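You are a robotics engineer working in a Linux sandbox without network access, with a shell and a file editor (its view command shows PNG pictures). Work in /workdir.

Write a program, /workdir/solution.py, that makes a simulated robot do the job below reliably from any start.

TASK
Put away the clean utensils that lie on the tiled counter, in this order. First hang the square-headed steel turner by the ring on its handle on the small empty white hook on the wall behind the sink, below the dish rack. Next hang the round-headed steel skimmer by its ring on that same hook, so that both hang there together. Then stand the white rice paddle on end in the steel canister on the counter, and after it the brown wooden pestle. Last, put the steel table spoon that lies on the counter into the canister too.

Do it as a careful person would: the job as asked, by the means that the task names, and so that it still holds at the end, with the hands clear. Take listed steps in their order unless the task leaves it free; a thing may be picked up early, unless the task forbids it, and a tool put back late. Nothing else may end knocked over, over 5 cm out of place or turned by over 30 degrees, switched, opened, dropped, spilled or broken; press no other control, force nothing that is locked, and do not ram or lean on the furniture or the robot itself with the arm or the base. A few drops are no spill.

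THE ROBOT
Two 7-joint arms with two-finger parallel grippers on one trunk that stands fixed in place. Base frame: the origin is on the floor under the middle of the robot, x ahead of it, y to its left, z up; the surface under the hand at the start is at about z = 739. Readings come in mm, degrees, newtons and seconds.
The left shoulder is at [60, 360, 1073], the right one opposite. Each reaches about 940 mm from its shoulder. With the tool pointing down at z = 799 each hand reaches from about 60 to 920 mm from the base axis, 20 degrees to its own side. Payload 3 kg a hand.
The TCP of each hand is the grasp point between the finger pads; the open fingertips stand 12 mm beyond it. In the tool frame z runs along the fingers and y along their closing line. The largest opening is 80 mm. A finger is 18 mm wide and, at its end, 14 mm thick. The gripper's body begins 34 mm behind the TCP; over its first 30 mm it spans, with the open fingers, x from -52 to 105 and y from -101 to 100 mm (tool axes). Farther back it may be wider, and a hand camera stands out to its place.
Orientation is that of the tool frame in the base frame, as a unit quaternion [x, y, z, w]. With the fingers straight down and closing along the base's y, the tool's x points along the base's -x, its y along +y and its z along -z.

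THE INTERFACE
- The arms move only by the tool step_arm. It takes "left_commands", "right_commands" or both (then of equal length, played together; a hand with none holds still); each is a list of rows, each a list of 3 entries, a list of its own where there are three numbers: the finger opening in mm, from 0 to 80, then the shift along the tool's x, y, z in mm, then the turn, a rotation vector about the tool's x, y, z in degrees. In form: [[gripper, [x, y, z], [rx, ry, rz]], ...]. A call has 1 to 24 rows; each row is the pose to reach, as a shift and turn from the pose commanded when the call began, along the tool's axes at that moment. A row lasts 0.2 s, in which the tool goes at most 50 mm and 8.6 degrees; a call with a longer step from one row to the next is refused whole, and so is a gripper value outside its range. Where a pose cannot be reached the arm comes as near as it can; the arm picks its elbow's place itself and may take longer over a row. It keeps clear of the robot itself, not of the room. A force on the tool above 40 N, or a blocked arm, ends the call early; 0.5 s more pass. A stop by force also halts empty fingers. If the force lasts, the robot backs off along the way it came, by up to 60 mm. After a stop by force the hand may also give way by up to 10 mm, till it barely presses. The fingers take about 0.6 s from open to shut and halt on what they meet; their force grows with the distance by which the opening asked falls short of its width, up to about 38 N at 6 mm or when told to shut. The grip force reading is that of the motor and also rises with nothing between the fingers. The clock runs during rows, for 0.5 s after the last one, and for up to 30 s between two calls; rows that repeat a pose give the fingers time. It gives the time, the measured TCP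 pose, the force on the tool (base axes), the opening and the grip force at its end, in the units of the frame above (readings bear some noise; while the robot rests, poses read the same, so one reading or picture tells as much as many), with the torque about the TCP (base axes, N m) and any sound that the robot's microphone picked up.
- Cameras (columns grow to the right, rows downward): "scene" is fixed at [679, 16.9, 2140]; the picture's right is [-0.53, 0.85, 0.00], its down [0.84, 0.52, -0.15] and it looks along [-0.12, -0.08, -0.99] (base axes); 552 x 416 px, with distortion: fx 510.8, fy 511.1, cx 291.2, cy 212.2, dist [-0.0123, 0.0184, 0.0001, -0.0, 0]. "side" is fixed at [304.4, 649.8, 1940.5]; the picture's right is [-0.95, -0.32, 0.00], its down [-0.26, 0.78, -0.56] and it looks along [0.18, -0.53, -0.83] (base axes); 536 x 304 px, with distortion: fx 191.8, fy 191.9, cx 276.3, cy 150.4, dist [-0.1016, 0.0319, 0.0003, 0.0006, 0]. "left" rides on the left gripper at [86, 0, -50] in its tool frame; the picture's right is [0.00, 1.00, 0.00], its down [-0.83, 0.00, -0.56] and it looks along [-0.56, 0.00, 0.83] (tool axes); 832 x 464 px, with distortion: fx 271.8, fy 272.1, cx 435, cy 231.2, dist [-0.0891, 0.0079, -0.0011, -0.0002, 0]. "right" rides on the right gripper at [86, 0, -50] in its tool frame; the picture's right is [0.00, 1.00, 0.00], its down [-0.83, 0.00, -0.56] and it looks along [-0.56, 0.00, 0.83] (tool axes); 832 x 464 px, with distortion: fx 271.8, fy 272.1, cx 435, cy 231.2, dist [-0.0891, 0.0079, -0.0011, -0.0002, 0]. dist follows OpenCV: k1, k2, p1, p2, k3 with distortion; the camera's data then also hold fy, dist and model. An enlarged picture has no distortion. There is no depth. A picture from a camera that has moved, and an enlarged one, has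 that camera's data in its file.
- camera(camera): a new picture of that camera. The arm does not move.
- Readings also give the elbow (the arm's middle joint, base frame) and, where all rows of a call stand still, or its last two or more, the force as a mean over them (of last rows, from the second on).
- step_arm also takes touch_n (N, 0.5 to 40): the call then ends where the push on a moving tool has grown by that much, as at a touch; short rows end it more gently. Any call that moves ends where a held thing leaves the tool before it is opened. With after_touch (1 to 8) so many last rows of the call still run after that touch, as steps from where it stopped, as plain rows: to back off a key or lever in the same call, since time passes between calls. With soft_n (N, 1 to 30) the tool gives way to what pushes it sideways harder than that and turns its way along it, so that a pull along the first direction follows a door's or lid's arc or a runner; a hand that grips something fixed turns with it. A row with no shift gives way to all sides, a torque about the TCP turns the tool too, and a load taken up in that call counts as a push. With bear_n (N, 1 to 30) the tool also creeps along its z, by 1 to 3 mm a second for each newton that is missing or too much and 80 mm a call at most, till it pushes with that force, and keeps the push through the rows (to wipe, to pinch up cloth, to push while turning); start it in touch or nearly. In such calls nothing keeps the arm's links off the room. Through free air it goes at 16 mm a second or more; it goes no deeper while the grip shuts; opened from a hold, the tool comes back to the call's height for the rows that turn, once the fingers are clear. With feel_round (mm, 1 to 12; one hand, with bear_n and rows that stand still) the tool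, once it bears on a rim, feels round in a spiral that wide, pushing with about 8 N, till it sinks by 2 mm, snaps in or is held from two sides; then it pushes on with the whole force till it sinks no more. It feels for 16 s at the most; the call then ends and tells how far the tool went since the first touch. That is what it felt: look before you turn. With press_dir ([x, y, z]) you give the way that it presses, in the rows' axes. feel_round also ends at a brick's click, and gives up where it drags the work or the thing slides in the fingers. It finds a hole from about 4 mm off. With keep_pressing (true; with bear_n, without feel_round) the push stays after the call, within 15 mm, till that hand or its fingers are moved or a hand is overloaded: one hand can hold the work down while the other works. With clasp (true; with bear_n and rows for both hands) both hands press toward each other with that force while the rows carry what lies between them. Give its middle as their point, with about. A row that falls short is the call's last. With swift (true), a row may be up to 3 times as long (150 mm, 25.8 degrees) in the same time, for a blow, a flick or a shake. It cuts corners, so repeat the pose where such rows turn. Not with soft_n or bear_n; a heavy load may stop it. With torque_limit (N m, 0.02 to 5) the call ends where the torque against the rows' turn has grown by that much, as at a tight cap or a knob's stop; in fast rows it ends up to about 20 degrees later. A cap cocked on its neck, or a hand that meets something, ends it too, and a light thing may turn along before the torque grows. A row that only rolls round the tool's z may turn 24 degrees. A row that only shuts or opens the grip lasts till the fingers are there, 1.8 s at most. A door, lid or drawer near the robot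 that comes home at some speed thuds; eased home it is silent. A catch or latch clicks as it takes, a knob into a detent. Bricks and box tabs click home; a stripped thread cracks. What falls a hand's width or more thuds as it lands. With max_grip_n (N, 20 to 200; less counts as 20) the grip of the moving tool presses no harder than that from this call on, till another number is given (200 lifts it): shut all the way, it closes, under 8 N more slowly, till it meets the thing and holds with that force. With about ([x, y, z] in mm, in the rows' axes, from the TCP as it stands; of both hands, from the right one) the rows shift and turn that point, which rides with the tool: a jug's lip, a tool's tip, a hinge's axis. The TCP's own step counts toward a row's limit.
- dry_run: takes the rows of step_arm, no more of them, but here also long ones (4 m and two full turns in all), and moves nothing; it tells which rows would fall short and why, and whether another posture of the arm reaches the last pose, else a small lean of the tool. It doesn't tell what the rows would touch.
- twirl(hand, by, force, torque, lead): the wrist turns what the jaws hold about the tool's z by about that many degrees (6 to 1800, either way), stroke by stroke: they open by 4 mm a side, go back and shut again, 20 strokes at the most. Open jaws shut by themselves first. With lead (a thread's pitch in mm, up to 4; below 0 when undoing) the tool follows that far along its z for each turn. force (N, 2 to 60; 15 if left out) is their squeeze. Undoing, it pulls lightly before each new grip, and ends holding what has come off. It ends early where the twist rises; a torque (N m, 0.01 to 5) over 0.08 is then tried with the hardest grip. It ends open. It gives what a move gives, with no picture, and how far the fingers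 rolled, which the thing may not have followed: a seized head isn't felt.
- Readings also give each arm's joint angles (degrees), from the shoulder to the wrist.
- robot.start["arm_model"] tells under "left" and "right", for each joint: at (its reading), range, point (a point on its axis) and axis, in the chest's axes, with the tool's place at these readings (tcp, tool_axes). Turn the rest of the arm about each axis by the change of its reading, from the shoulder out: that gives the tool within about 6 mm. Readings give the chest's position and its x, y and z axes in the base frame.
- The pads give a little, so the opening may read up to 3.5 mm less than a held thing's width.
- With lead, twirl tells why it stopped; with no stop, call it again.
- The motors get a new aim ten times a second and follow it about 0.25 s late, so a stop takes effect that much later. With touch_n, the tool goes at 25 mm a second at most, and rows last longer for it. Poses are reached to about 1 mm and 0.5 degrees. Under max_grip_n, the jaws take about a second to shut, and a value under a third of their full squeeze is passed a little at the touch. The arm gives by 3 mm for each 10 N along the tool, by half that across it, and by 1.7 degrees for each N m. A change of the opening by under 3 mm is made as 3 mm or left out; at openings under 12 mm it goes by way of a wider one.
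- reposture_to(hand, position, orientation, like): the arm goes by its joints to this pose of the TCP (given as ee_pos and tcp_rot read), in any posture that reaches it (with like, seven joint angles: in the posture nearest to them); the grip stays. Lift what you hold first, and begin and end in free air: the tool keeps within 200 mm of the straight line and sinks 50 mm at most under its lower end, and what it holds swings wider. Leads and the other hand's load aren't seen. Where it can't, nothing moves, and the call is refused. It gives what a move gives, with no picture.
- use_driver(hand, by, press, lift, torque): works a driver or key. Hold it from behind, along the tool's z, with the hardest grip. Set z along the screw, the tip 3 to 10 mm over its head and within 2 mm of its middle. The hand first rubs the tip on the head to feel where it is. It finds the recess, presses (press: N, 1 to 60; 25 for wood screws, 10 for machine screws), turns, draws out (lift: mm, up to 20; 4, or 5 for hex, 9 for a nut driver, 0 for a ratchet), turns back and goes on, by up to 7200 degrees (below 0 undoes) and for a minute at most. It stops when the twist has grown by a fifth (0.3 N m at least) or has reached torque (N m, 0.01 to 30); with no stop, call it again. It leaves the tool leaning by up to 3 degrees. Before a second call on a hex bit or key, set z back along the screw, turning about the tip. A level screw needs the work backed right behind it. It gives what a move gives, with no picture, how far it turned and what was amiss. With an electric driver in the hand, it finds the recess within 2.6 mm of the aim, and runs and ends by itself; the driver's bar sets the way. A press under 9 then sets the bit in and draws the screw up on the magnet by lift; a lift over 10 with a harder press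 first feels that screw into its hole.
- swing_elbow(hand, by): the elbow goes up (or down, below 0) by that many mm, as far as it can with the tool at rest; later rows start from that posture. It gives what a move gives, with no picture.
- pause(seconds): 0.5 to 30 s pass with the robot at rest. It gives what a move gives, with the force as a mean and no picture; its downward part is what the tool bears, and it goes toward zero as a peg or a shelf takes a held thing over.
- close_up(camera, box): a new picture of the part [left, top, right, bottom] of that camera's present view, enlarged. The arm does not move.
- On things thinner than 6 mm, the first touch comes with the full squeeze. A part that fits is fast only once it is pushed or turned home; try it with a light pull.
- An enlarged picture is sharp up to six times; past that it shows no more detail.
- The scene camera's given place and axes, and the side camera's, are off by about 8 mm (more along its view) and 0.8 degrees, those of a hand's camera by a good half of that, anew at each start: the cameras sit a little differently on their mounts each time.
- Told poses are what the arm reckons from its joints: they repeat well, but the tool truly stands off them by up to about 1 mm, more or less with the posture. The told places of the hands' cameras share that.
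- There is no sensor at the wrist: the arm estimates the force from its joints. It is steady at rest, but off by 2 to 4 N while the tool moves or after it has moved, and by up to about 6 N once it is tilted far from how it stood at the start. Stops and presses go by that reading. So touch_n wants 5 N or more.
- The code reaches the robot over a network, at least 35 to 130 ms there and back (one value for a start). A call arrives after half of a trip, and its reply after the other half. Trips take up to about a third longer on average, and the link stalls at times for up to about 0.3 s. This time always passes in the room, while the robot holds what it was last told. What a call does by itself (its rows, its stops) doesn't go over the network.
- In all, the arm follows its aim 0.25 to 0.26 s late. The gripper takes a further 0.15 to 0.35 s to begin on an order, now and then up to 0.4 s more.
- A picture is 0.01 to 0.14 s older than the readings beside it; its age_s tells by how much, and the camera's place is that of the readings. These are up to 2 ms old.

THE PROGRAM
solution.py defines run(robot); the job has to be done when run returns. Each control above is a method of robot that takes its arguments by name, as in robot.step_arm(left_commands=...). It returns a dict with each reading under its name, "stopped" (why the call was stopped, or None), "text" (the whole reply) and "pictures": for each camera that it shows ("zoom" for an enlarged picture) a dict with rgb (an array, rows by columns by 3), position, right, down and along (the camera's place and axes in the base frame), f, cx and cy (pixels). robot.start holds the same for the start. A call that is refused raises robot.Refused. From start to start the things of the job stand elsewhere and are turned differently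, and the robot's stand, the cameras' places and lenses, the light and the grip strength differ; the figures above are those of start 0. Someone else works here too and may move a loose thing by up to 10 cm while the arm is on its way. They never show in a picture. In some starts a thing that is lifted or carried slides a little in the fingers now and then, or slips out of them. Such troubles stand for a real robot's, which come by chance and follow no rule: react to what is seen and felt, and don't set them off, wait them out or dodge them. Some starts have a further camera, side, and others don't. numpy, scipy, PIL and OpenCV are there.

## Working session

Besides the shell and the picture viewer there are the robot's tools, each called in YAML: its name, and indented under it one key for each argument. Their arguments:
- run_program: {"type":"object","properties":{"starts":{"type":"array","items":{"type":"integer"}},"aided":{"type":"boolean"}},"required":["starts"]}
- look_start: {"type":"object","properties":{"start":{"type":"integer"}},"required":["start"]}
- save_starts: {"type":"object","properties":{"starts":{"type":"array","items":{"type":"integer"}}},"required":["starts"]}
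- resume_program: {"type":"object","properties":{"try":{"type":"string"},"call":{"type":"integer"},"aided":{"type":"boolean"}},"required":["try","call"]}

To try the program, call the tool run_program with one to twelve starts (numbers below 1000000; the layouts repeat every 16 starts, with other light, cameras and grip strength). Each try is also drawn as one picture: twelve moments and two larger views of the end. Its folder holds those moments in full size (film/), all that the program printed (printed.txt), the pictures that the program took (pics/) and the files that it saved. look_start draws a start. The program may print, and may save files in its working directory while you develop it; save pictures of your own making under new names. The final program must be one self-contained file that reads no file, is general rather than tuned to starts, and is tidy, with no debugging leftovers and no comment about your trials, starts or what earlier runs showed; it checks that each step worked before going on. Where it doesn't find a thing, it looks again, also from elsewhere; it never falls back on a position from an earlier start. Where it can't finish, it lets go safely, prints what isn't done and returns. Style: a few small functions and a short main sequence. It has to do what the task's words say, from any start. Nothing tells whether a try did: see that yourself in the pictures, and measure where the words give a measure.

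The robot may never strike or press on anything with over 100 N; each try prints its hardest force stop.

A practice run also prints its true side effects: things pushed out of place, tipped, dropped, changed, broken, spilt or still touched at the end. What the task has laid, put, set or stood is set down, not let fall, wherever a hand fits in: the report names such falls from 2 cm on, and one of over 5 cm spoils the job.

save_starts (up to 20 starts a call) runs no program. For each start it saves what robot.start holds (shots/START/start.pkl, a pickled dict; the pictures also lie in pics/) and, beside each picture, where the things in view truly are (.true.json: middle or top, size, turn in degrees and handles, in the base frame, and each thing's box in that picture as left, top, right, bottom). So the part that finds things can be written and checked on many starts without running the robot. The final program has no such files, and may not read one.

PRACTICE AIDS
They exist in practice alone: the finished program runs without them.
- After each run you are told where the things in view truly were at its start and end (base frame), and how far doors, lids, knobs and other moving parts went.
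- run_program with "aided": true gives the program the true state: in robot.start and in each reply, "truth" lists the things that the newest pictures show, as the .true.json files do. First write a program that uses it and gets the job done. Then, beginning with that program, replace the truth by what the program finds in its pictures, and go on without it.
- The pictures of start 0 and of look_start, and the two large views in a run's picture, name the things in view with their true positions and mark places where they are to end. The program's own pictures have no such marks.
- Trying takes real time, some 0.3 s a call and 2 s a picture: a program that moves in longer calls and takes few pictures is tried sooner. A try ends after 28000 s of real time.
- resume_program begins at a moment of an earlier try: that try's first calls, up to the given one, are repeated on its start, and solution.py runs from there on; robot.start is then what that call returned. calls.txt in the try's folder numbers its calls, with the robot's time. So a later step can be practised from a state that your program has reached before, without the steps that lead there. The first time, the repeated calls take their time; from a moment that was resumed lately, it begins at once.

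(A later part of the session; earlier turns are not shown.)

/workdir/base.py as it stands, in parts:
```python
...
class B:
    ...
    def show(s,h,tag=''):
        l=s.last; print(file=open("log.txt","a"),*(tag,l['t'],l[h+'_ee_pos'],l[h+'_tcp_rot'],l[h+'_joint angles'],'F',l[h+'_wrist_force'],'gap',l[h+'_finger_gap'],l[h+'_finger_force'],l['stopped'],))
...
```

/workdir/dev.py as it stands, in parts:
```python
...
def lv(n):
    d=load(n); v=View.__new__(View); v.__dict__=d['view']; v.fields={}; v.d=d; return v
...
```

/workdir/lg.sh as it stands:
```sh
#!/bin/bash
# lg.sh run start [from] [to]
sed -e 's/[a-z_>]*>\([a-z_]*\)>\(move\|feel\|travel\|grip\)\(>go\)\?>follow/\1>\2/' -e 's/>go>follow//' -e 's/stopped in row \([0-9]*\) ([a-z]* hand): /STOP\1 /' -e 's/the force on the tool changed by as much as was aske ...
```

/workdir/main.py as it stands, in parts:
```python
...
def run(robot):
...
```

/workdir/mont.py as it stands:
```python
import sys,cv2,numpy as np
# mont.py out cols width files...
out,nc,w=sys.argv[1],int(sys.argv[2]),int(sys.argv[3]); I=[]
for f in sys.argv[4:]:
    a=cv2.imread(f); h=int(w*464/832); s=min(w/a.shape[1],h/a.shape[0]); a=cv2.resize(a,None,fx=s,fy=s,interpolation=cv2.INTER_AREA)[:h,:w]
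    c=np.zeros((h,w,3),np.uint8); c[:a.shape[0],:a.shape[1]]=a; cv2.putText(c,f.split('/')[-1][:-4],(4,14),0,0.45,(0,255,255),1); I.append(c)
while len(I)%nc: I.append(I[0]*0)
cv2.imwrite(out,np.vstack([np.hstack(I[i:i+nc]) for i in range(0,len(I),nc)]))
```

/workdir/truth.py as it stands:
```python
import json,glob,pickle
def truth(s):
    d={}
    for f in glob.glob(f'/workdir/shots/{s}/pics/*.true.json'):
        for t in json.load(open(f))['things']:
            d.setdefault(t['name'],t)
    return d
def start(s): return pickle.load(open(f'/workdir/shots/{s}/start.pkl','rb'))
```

run_program:
  starts: [28]
  aided: true

```text
start 28: the program ran to its end; ended at 235 s after 150 calls; force stops 0; side effects: pestle is still touched; picture: runs/011_start28/film.png
truly, at the start (base frame, mm): steel turner middle [511.0, -30.0, 741.0], turned -90.0 degrees; white hook top [821.0, -454.0, 1175.0], turned -90.0 degrees; steel skimmer middle [513.0, 100.0, 741.0], turned -90.0 degrees; rice paddle middle [460.0, 260.0, 744.0], turned -90.0 degrees; rack pot top [630.0, 215.0, 743.0], turned 67.0 degrees; pestle middle [593.0, 413.0, 759.0], turned -90.0 degrees; table spoon middle [403.0, 497.0, 741.0], turned 41.0 degrees; steel canister middle [630.0, 215.0, 802.0], turned 67.0 degrees; rice bowl middle [710.0, -185.0, 1379.0], turned -90.0 degrees; rice bowl middle [710.0, -249.0, 1379.0], turned -90.0 degrees; rice bowl middle [710.0, -313.0, 1379.0], turned -90.0 degrees; rice bowl middle [710.0, -377.0, 1379.0], turned -90.0 degrees; small cup middle [670.0, -442.0, 1353.0], turned 110.0 degrees; steel dipper middle [802.0, 212.0, 1262.0], turned 0.0 degrees; towel loop middle [816.0, 122.0, 1381.0], turned -90.0 degrees; kitchen tap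 spout middle [736.0, -260.0, 976.0], turned to 0.0 degrees (shut -45.0, open 25.0)
truly, at the end (base frame, mm): steel turner middle [832.0, -454.0, 1057.0], turned 98.0 degrees; white hook top [821.0, -454.0, 1175.0], turned -90.0 degrees; steel skimmer middle [820.0, -454.0, 1054.0], turned 99.0 degrees; rice paddle middle [675.0, 201.0, 833.0], turned -178.0 degrees; rack pot top [630.0, 215.0, 743.0], turned 67.0 degrees; pestle middle [474.0, 413.0, 992.0], turned -110.0 degrees; table spoon middle [403.0, 497.0, 741.0], turned 41.0 degrees; steel canister middle [630.0, 215.0, 802.0], turned 67.0 degrees; kitchen tap spout middle [736.0, -260.0, 976.0], turned to 0.0 degrees (shut -45.0, open 25.0); plastic colander middle [716.0, 570.0, 774.0], turned -90.0 degrees; hand towel middle [816.0, 485.0, 1158.0], its own corners [[801.0, 550.0, 1059.0], [814.0, 418.0, 1107.0], [825.0, 428.0, 1069.0], [835.0, 546.0, 1107.0]], 17% lying open; steel dipper middle [802.0, 212.0, 1262.0], turned 0.0 degrees; bag of garlic middle [739.0, 672.0, 1160.0], turned -90.0 degrees; round serving tray middle [820.0, -177.0, 990.0], turned -90.0 degrees
truly, parts that move: kitchen tap spout turns from -45 (shut) to 25 (open) degrees: 0 at the start, 0 to 0 on the way, 0 at the end; kitchen tap lever turns from 0 (shut) to 50 (open) degrees: 0 at the start, 0 to 0 on the way, 0 at the end
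Trouble('the left arm did not get through: None')
```

```bash
cd /workdir && ./lg.sh 011 28
```

```text
   2.5 #2 l return_home>travel (399.8 359.7 1059.3 | y0.0) p0 [0, -37, 0, 155, 0, 62, 0] F [0.5, -1.9, 1.2] gap 79.9 
   5.5 #5 r return_home>travel (399.2 -60.2 1060.0 | y-0.0) p-0 [22, -16, 19, 137, 6, 58, 37] F [0.2, -0.7, 1.4] gap 79.9 
   9.1 #6 r return_home (400.7 -60.2 1059.9 | y-0.0) p-0 [-66, 39, 116, 135, -38, 69, 71] F [-0.4, -0.8, -0.6] gap 79.9 
  15.3 #8 r turn_to_wall>move (493.4 -288.3 1088.2 | y-99.4) p64 [-111, 66, 105, 150, 1, 40, 99] F [0.7, 1.0, 1.9] gap 79.9 
  20.3 #9 r turn_to_wall>move (560.0 -450.3 1108.4 | y-170.0) p110 [-121, 62, 96, 152, 135, 45, -26] F [-0.3, -1.1, -0.8] gap 79.9 
  21.1 #10 r find_hook>move (559.5 -450.1 1109.4 | y-169.9) p110 [-121, 62, 97, 152, 135, 45, -26] F [-0.4, -1.7, -0.9] gap 79.9 
  22.9 #13 r find_hook>move (658.6 -456.2 1126.3 | y-170.0) p110 [-102, 59, 90, 135, 139, 45, -25] F [-1.3, -2.7, -0.6] gap 79.9 
  24.7 #16 r find_hook>move (736.3 -521.1 1126.5 | y-170.0) p110 [-90, 60, 83, 116, 130, 40, -14] F [0.1, -2.2, -0.6] gap 79.9 
  27.1 #19 r find_hook>move (736.2 -392.3 1126.5 | y-170.2) p110 [-82, 58, 84, 123, 147, 48, -31] F [0.5, -2.4, -0.1] gap 79.9 
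  27.1    like find_hook ['v018', 'v021'] (805.8 -455.9 1187.1 | 0.0 0.0 0.0) [0.48 0.64 0.8 ] 0.56
  30.0 #22 r turn_to_counter>move (559.5 -392.3 1110.3 | y-170.3) p110 [-115, 61, 97, 156, 144, 51, -34] F [1.9, -1.9, 1.4] gap 79.9 
  36.6 #24 r return_home>travel (465.6 -197.2 1080.6 | y-70.4) p46 [-112, 28, 122, 138, 25, 64, 72] F [3.2, -1.2, 1.3] gap 79.9 
  40.7 #25 r return_home>travel (399.9 -59.5 1060.8 | y0.1) p-0 [-99, 20, 142, 137, -14, 59, 52] F [0.8, -0.5, 0.5] gap 79.9 
  42.4 #26 r find_hook>turn_to_counter>return_home (399.8 -59.9 1059.7 | y-0.2) p-0 [-66, 39, 116, 135, -38, 69, 71] F [0.5, -0.5, 0.4] gap 79.9 
  43.2 #28 r return_home>travel (399.9 -60.0 1059.7 | y0.3) p0 [-66, 39, 116, 135, -37, 70, 70] F [0.1, -0.6, 0.1] gap 79.9 
  45.2 #31 r pick>travel (472.7 -30.3 903.6 | y0.3) p34 [-26, 54, 69, 107, -26, 80, 56] F [-0.3, 0.5, 0.4] gap 79.9 
  46.4 #32 r pick>move (472.0 -29.0 819.7 | y0.3) p34 [-21, 60, 61, 106, -32, 74, 56] F [0.1, 0.0, -0.1] gap 79.9 
  46.4    like hang>pick>grasp ['v033'] (400.4 -29.7 741.0 | 0.0 0.0 -0.2) [0.77 0.93] 0.81
  48.1 #34 r grasp>move (475.0 -29.8 799.0 | y-0.2) p34 [-20, 62, 59, 106, -32, 72, 55] F [0.7, 0.0, 1.3] gap 40.0 
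  50.3 #35 r grasp>feel (475.2 -29.8 762.2 | y-0.2) p34 [-17, 64, 56, 104, -34, 69, 54] F [-0.2, 0.8, 2.7] gap 40.0 
  52.4 #36 r grasp>feel (475.7 -29.8 754.3 | y-0.2) p34 [-17, 66, 56, 104, -35, 69, 55] F [0.2, 0.2, 3.0] gap 40.0 STOP8 touch
  53.2 #37 r grasp>move (475.8 -29.8 754.4 | y-0.2) p34 [-17, 66, 56, 104, -35, 69, 55] F [0.3, 0.3, 2.8] gap 40.0 
  54.4 #38 r grasp>grip (475.8 -29.7 754.4 | y-0.2) p34 [-18, 66, 56, 104, -35, 69, 55] F [0.1, -0.4, 2.1] gap 12.9 
  55.8 #39 r grasp>move (475.6 -30.2 794.5 | y-0.2) p34 [-19, 62, 59, 105, -32, 71, 55] F [-0.1, 0.3, -2.8] gap 12.9 
  56.9 #40 r pick>move (473.0 -30.7 884.1 | y-0.1) p34 [-25, 55, 67, 107, -27, 78, 56] F [1.6, 1.1, -1.6] gap 12.9 
  62.3 #41 r turn_to_wall>move (531.4 -314.3 1033.9 | y-113.4) p85 [-107, 73, 92, 152, 29, 24, 67] F [0.7, -1.1, 0.9] gap 12.9 
  66.3 #42 r turn_to_wall>move (559.9 -456.4 1109.9 | y-169.7) p110 [-121, 64, 96, 151, 134, 43, -26] F [0.9, -1.6, -0.8] gap 12.9 
  68.1 #43 r hang>move (737.1 -463.6 1129.0 | y-170.0) p98 [-88, 52, 86, 116, 148, 29, -23] F [-0.9, -2.5, -0.4] gap 12.9 
  68.1    like hang>measure_hold>measure_hold ['v045'] (781.9 -456.7 1191.0 | 90.8 8.3 -145.6) [0.78 0.91] 0.81
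  68.1    hold change (-0.3 1.0 0.0 | -0.0 -0.0 -0.3) ('true centre off by [-2.9 -0.5 -0.1]', 'tilt', 26, 'mine 63.9')
  69.5 #46 r hang>move (749.8 -463.2 1128.7 | y-169.9) p98 [-85, 52, 84, 114, 147, 29, -22] F [-2.0, -2.9, -0.4] gap 12.9 
  74.9 #47 r hang>feel>follow (780.4 -461.3 1103.9 | y-169.9) p107 [-78, 60, 79, 110, 138, 38, -22] F [-0.6, -2.3, 0.6] gap 12.9 
  80.0 #48 r hang>feel>follow (812.1 -459.1 1097.5 | y-169.8) p120 [-71, 68, 74, 104, 126, 51, -20] F [-0.8, -1.6, 0.5] gap 12.9 
  82.5 #49 r hang>feel>follow (813.0 -458.8 1093.0 | y-169.8) p120 [-71, 69, 74, 103, 125, 52, -20] F [0.3, -2.2, 2.1] gap 12.9 STOP9 touch
  83.2 #50 r hang>move (813.0 -458.7 1093.7 | y-169.8) p120 [-71, 69, 74, 103, 125, 52, -20] F [0.0, -2.2, 0.5] gap 12.9 
  84.4 #51 r hang>grip>follow (813.0 -458.9 1093.8 | y-169.8) p120 [-71, 69, 74, 103, 125, 52, -20] F [0.0, -2.2, 0.9] gap 40.0 
  86.4 #52 r hang>move (752.5 -458.6 1094.1 | y-169.8) p120 [-81, 66, 76, 117, 126, 55, -22] F [1.7, -2.5, -0.9] gap 40.0 
  87.4 #53 r hang>move (753.0 -398.1 1103.8 | y-170.0) p120 [-77, 67, 78, 119, 133, 57, -30] F [0.3, -4.1, 0.1] gap 40.0 
  89.4 #56 r turn_to_counter>move (560.4 -397.4 1109.7 | y-170.5) p110 [-116, 62, 97, 155, 144, 50, -35] F [1.6, -1.9, 0.6] gap 40.0 
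  95.2 #58 r return_home>travel (466.3 -199.1 1081.7 | y-70.6) p46 [-111, 28, 122, 138, 25, 64, 73] F [2.0, -1.7, 0.7] gap 79.9 
  99.2 #59 r return_home>travel (400.0 -58.9 1061.3 | y-0.1) p0 [-97, 20, 140, 137, -14, 60, 53] F [0.6, -1.8, 2.1] gap 79.9 
 100.8 #60 r hang>turn_to_counter>return_home (400.1 -60.2 1060.2 | y0.2) p0 [-66, 39, 116, 135, -38, 70, 71] F [0.7, -0.7, 1.7] gap 79.9 
 101.8 #62 r return_home>travel (400.1 -60.2 1060.1 | y-0.2) p-0 [-66, 39, 116, 135, -38, 69, 71] F [0.5, -0.2, 1.8] gap 79.9 
 104.0 #65 r pick>travel (473.5 99.9 903.9 | y-0.2) p34 [-2, 60, 62, 86, -24, 83, 61] F [0.5, -0.2, 1.7] gap 79.9 
 105.2 #66 r pick>move (474.7 100.4 818.9 | y-0.2) p34 [0, 66, 57, 85, -28, 77, 59] F [1.5, -0.3, 0.5] gap 79.9 
 105.2    like hang>pick>grasp ['v067'] (399.0 99.6 741.0 | 0.0 0.0 0.4) [0.76 0.88] 0.79
 106.8 #68 r grasp>move (475.0 100.0 799.3 | y0.3) p34 [0, 69, 57, 85, -30, 76, 59] F [1.4, -0.7, 1.2] gap 40.0 
 109.0 #69 r grasp>feel (474.4 99.7 761.4 | y0.4) p34 [2, 72, 54, 83, -30, 74, 58] F [0.2, 0.8, 0.9] gap 40.0 
 111.4 #70 r grasp>feel (475.0 99.7 754.1 | y0.4) p34 [3, 72, 53, 83, -30, 74, 57] F [0.2, 0.7, 0.3] gap 40.0 STOP9 touch
 112.2 #71 r grasp>move (475.0 99.8 754.1 | y0.3) p34 [3, 72, 53, 83, -30, 74, 57] F [0.3, 0.8, 0.3] gap 40.0 
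 113.4 #72 r grasp>grip (475.0 99.8 754.1 | y0.3) p34 [3, 72, 53, 83, -30, 74, 57] F [0.3, 0.7, 0.0] gap 12.9 
 114.8 #73 r grasp>move (474.9 100.3 794.2 | y0.3) p34 [1, 68, 55, 84, -28, 76, 58] F [1.1, 0.0, -1.4] gap 12.9 
 116.0 #74 r pick>move (472.8 100.0 884.1 | y0.3) p34 [-2, 61, 61, 86, -24, 82, 60] F [0.5, 1.1, -1.8] gap 12.9 
 121.3 #75 r turn_to_wall>move (529.8 -270.4 1035.1 | y-113.3) p85 [-101, 78, 92, 155, 27, 15, 68] F [0.9, -0.2, 0.1] gap 12.9 
 125.2 #76 r turn_to_wall>move (558.9 -455.6 1110.7 | y-170.0) p110 [-120, 71, 95, 151, 134, 39, -32] F [0.9, 0.6, 0.3] gap 12.9 
 127.7 #77 r hang>move (735.2 -464.8 1129.3 | y-169.8) p98 [-88, 58, 88, 116, 148, 26, -29] F [0.4, -1.6, 0.6] gap 12.9 
 127.7    like hang>measure_hold>measure_hold ['v079'] (779.2 -458.8 1191.1 | 91.0 8.2 -145.1) [0.8  0.86] 0.81
 127.7    hold change (1.0 1.9 0.0 | -0.0 -0.0 -0.1) ('true centre off by [-1.5 -1.3 -0.5]', 'tilt', 25, 'mine 64.2')
 129.9 #80 r hang>move (749.3 -462.1 1129.7 | y-169.8) p98 [-85, 58, 86, 113, 148, 26, -29] F [-0.9, -2.2, -0.3] gap 12.9 
 135.3 #81 r hang>feel>follow (779.1 -459.2 1105.2 | y-169.9) p106 [-79, 66, 82, 109, 138, 34, -28] F [-1.0, -2.1, -0.2] gap 12.9 
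 140.7 #82 r hang>feel>follow (802.3 -457.2 1098.6 | y-170.1) p120 [-74, 74, 79, 105, 124, 48, -24] F [-0.8, -2.5, -0.8] gap 12.9 
 143.2 #83 r hang>feel>follow (802.2 -457.4 1093.0 | y-170.1) p120 [-74, 74, 78, 105, 124, 48, -24] F [-0.5, -2.2, 2.1] gap 12.9 STOP10 the force on the tool changed by as much as was asked;
 144.0 #84 r hang>move (802.0 -457.5 1093.3 | y-170.1) p120 [-74, 74, 78, 105, 124, 48, -24] F [-0.2, -2.2, 0.2] gap 12.9 
 145.2 #85 r hang>grip>follow (802.0 -457.5 1093.2 | y-170.2) p120 [-74, 74, 78, 105, 124, 48, -24] F [-0.2, -2.2, 0.7] gap 40.0 
 147.2 #86 r hang>move (741.7 -456.8 1093.9 | y-170.1) p120 [-84, 73, 80, 118, 125, 51, -27] F [1.4, -2.0, -1.4] gap 40.0 
 148.3 #87 r hang>move (741.7 -397.5 1102.6 | y-170.2) p120 [-80, 74, 82, 121, 131, 53, -34] F [-0.7, -2.9, 0.0] gap 40.0 
 150.5 #90 r turn_to_counter>move (559.6 -397.2 1108.6 | y-170.2) p110 [-114, 70, 95, 154, 142, 46, -40] F [0.4, -2.8, -0.1] gap 40.0 
 156.6 #92 r return_home>travel (465.5 -200.4 1078.6 | y-70.4) p46 [-111, 28, 121, 138, 24, 64, 72] F [2.3, -0.1, 2.0] gap 79.9 
 160.7 #93 r return_home>travel (399.9 -60.0 1058.2 | y0.1) p-0 [-97, 20, 140, 137, -15, 59, 53] F [0.2, -0.7, 0.6] gap 79.9 
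 162.4 #94 r hang>turn_to_counter>return_home (400.2 -60.7 1060.0 | y-0.1) p0 [-66, 40, 116, 135, -38, 69, 71] F [-1.2, -1.1, 2.0] gap 79.9 
 163.2 #96 l return_home>travel (399.9 359.6 1059.6 | y0.1) p0 [0, -37, 0, 155, 0, 62, 0] F [-1.0, -1.0, -0.3] gap 79.9 
 164.2 #99 l return_home>travel (399.9 359.6 1059.6 | y0.1) p0 [0, -37, 0, 155, 0, 62, 0] F [-0.8, -1.0, -0.3] gap 79.9 
 168.8 #102 l pick>travel (459.2 341.6 904.3 | y90.0) p40 [-8, -1, -3, 149, 52, 54, 40] F [0.1, -0.4, -0.6] gap 79.9 
 169.9 #103 l pick>move (460.3 340.4 819.5 | y89.6) p40 [-7, 14, -2, 146, 61, 47, 28] F [0.0, 0.4, -1.4] gap 79.9 
 169.9    like stand>pick>grasp ['v104'] (461.1 357.2 747.0 | -0.0 -0.0 -90.1) [0.9  0.85] 0.86
 171.5 #105 l grasp>move (460.9 343.4 799.3 | y90.2) p40 [-7, 17, -1, 145, 63, 46, 25] F [-0.7, -0.1, -0.1] gap 37.7 
 173.7 #106 l grasp>feel (461.5 342.9 761.9 | y90.1) p40 [-8, 24, 0, 142, 68, 43, 19] F [-0.5, -1.0, -0.1] gap 37.7 
 174.9 #107 l grasp>feel (460.7 343.4 761.1 | y90.0) p40 [-8, 24, 0, 142, 68, 43, 19] F [-0.4, -2.2, 0.9] gap 37.7 STOP3 touch
 175.7 #108 l grasp>move (460.7 343.5 761.2 | y90.0) p40 [-8, 24, 0, 142, 68, 43, 19] F [-0.6, -2.3, 1.2] gap 37.7 
 176.9 #109 l grasp>grip (460.7 343.5 761.6 | y90.1) p40 [-8, 24, 0, 142, 67, 44, 20] F [-0.4, -1.6, 1.9] gap 10.7 
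 178.3 #110 l grasp>move (461.2 343.3 800.7 | y89.9) p40 [-7, 17, -1, 145, 63, 46, 25] F [0.5, -0.1, -2.4] gap 10.7 
 179.5 #111 l pick>move (460.7 341.3 883.8 | y89.9) p40 [-7, 2, -3, 149, 54, 52, 37] F [-0.5, -1.1, -1.7] gap 10.7 
 181.6 #112 l stand>move (422.1 341.2 1000.2 | y89.9) p40 [-10, -21, -4, 154, 42, 64, 52] F [-0.5, -1.4, -1.8] gap 10.7 
 187.1 #114 l stand>travel (489.4 188.4 1096.5 | y3.1) p-39 [-2, -31, 26, 155, -22, 21, 44] F [0.0, 0.0, -2.4] gap 10.7 
 187.9 #115 l stand>travel (491.1 182.5 1099.9 | y-0.7) p-42 [-3, -32, 26, 157, -24, 15, 43] F [-1.0, 0.1, -1.4] gap 10.7 
 189.1 #116 l stand>move (560.9 182.8 1065.6 | y-0.6) p-42 [-26, -17, 42, 147, -39, 8, 54] F [-1.4, -0.6, -1.6] gap 10.7 
 189.1    like stand>measure_hold>measure_hold ['v118'] (577.2 181.5 1077.3 | -115.8 -5.9 132.1) [0.73 0.74] 0.73
 189.1    hold change (-0.0 0.1 -0.0 | -0.0 -0.0 -0.2) ('true centre off by [ 3.   0.1 -4.6]', 'tilt', 83, 'mine 80.6')
 192.1 #120 l stand>move (660.8 182.2 1059.7 | y-0.4) p-42 [-40, 7, 55, 126, -66, 20, 69] F [0.1, 0.3, -1.2] gap 10.7 
 197.5 #121 l stand>feel>follow (659.8 181.8 943.1 | y-0.5) p-42 [-31, 24, 47, 123, -101, 26, 96] F [-0.3, 0.6, -0.8] gap 10.7 
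 198.7 #122 l stand>feel>follow (660.5 181.9 928.5 | y0.1) p-42 [-30, 26, 46, 123, -103, 27, 99] F [-0.1, -0.6, -2.0] gap 10.7 
 201.3 #123 l stand>feel>follow (660.8 180.8 919.6 | y-0.0) p-43 [-29, 27, 46, 123, -106, 28, 100] F [-0.4, -0.1, -0.4] gap 10.7 STOP10 touch
 202.1 #124 l stand>move (660.5 181.9 921.0 | y-0.2) p-42 [-29, 27, 46, 123, -105, 27, 99] F [-0.7, -1.3, -2.7] gap 10.7 
 203.1 #125 l stand>grip>follow (660.5 182.1 921.0 | y-0.2) p-42 [-29, 27, 46, 123, -105, 27, 99] F [-0.7, -1.5, -2.4] gap 25.5 
 205.1 #126 l stand>move (619.5 178.2 964.7 | y-0.2) p-42 [-32, 13, 49, 131, -96, 22, 97] F [-1.3, -0.1, -2.7] gap 25.5 
 206.3 #127 l stand>move (552.2 171.7 1038.2 | y-0.1) p-42 [-27, -14, 44, 146, -55, 9, 70] F [0.4, 0.7, -2.0] gap 25.5 
 209.1 #129 l return_home>travel (401.0 361.5 1059.2 | y0.0) p0 [8, -37, -8, 155, -5, 62, 4] F [1.1, -1.2, -1.0] gap 79.9 
 209.9 #131 l return_home>travel (401.5 360.2 1059.1 | y0.0) p0 [8, -37, -8, 155, -5, 62, 4] F [1.3, -1.4, -0.8] gap 79.9 
 211.1 #134 l return_home>travel (400.3 360.2 1059.2 | y0.0) p0 [8, -37, -8, 155, -5, 62, 4] F [1.1, -0.8, -0.5] gap 79.9 
 216.8 #137 l pick>travel (510.2 390.4 942.3 | y-133.3) p32 [13, -8, -17, 153, -68, 25, -77] F [0.9, -0.2, -0.1] gap 79.9 
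 218.7 #138 l pick>travel (537.5 398.6 914.0 | y-166.3) p40 [7, 4, -16, 139, -148, 4, -27] F [-0.8, -0.7, -1.2] gap 79.9 
 219.9 #139 l pick>move (537.1 397.9 828.4 | y-166.3) p40 [2, 17, -7, 138, -163, 14, -8] F [-0.9, -1.7, 0.0] gap 79.9 
 219.9    like stand>pick>grasp ['v140'] (507.2 392.4 762.5 | -0.3 2.6 13.7) [0.98 0.97] 0.98
 221.7 #141 l grasp>move (534.5 398.6 808.2 | y-166.3) p40 [-2, 19, -4, 138, -164, 17, -8] F [-1.1, -0.9, -0.2] gap 71.8 
 224.0 #142 l grasp>feel (534.5 399.1 771.3 | y-166.3) p40 [-7, 25, 2, 136, -164, 22, -9] F [0.5, -0.1, 0.2] gap 71.8 
 226.5 #143 l grasp>feel (532.9 398.5 762.9 | y-166.3) p40 [-9, 26, 4, 136, -164, 24, -10] F [-0.7, 0.5, -0.5] gap 71.8 
 228.4 #144 l grasp>grip (532.9 398.4 763.0 | y-166.3) p40 [-9, 26, 4, 136, -164, 24, -10] F [-0.7, 0.4, -0.5] gap 44.8 
 229.8 #145 l grasp>move (533.2 398.4 802.7 | y-166.3) p40 [-9, 20, 3, 138, -162, 18, -12] F [0.0, 0.0, -2.9] gap 44.8 
 231.1 #146 l pick>move (536.2 397.6 893.6 | y-166.3) p40 [-6, 7, -2, 139, -151, 7, -24] F [-0.2, 0.0, -2.2] gap 44.8 
 232.7 #147 l stand>move (419.5 398.6 999.4 | y-166.3) p40 [-31, -28, 11, 160, -129, -11, -52] F [0.5, -1.0, -1.6] gap 44.8 
 232.7    dry left hand would fall short: row 3, 4, 5, 6, 7, 8, 9, 10, 11, 12, 13, 14, 15, 16, 17, 18 (row 3: joint 5, 6 at its end (1 is at the shoulder); short by
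 232.7    dry left hand would fall short: row 5, 6, 7, 8, 9, 10, 11, 12, 13, 14, 15, 16, 17, 18, 20 (row 5: joint 5, 6 at its end (1 is at the shoulder); short by 9
 234.7 #150 l stand>travel (427.5 374.5 1008.9 | y-140.5) p28 [-67, -29, 64, 139, -164, -33, 26] F [0.5, -1.1, -1.8] gap 44.8 
 234.7 !! TROUBLE the left arm did not get through: None
 234.7 Traceback (most recent call last):
  File "solution.py", line 628, in run
    try: _run0(_Robot(robot))
         ~~~~~^^^^^^^^^^^^^^^
  File "solution.py", line 561, in run
    stand(kitchen, PESTLE, (-4, 4), (6, 7))
    ~~~~~^^^^^^^^^^^^^^^^^^^^^^^^^^^^^^^^^^
  File "solution.py", line 534, in stand
    arm.travel(tool_for(-170, 60))
    ~~~~~~~~~~^^^^^^^^^^^^^^^^^^^^
  File "solution.py", line 358, in travel
    self.go(next(filter(self.reaches, paths), paths[0]))
    ~~~~~~~^^^^^^^^^^^^^^^^^^^^^^^^^^^^^^^^^^^^^^^^^^^^^
  File "solution.py", line 346, in go
    raise Trouble(f"the {self.side} arm did not get through: {self.reading['stopped']}")
<run_path>.Trouble: the left arm did not get through: None
```

```bash
cd /workdir
cat > show.py <<'E'
import sys,os,subprocess,glob
from dev import *
# show.py run start cols width tags...
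R=glob.glob(f'runs/*{sys.argv[1]}_start{sys.argv[2]}')[0]; F=[]
for t in sys.argv[5:]:
    f=f'{R}/v{int(t):03d}'
    if os.path.exists(f+'.jpg'): F.append(f+'.jpg')
    else: cv2.imwrite(f'v/{int(t):03d}.png',lv(f).rgb[:,:,::-1]); F.append(f'v/{int(t):03d}.png')
subprocess.run(['python3','mont.py','v/m.png',*sys.argv[3:5],*F])
E
python3 show.py 011 28 3 560 55 89 79 118 119 133
```

```text
Traceback (most recent call last):
  File "/workdir/show.py", line 8, in <module>
    else: cv2.imwrite(f'v/{int(t):03d}.png',lv(f).rgb[:,:,::-1]); F.append(f'v/{int(t):03d}.png')
                                            ~~^^^
  File "/workdir/dev.py", line 9, in lv
    d=load(n); v=View.__new__(View); v.__dict__=d['view']; v.fields={}; v.d=d; return v
  File "/workdir/dev.py", line 5, in load
    def load(n): return pickle.load(open(n if n.endswith('.pkl') else n+'.pkl','rb'))
                                    ~~~~^^^^^^^^^^^^^^^^^^^^^^^^^^^^^^^^^^^^^^^^^^^^
FileNotFoundError: [Errno 2] No such file or directory: 'runs/011_start28/v133.pkl'
```

View /workdir/v/m.png

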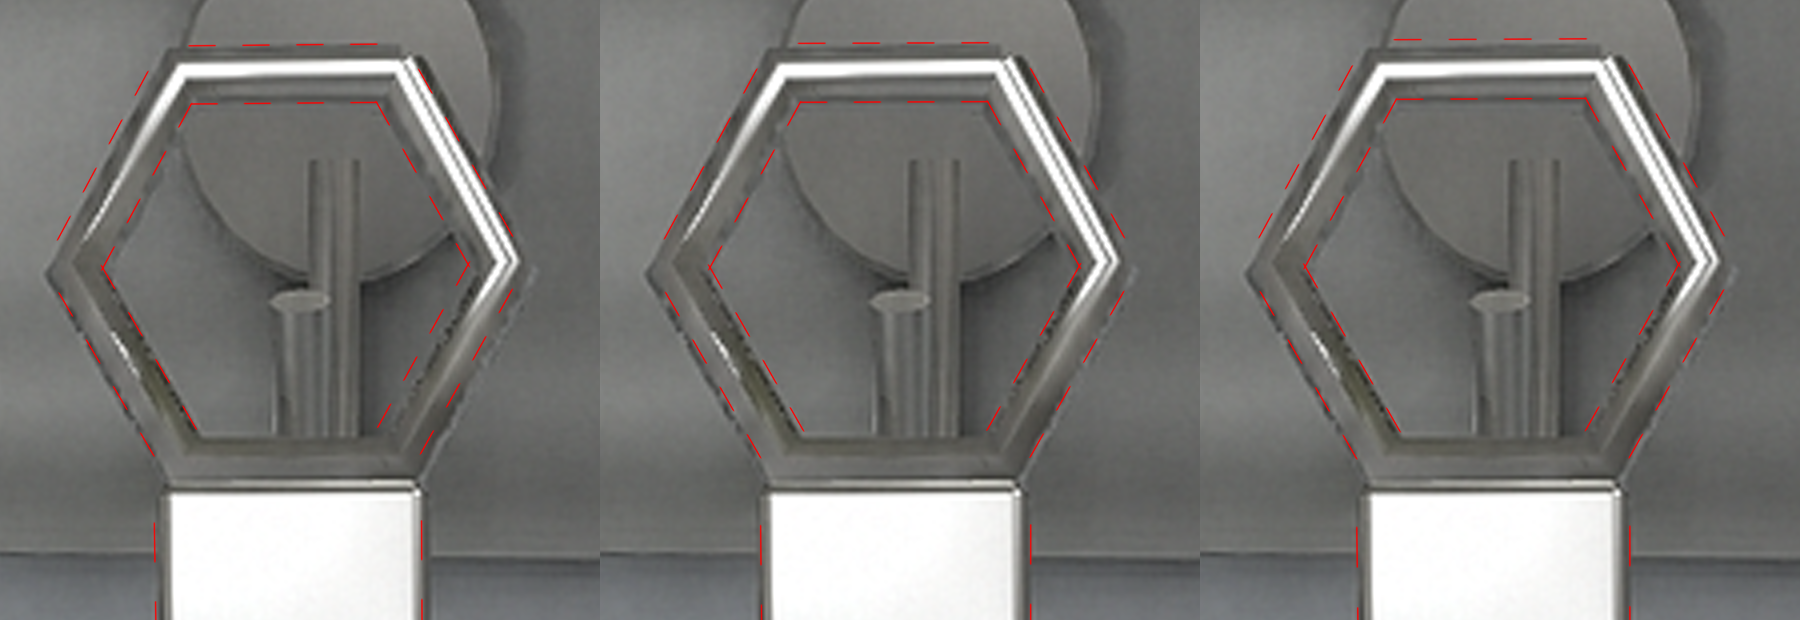

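```bash
cd /workdir && python3 show.py 011 28 3 560 55 89 79 118 119 132
```

```text
(no output)
```

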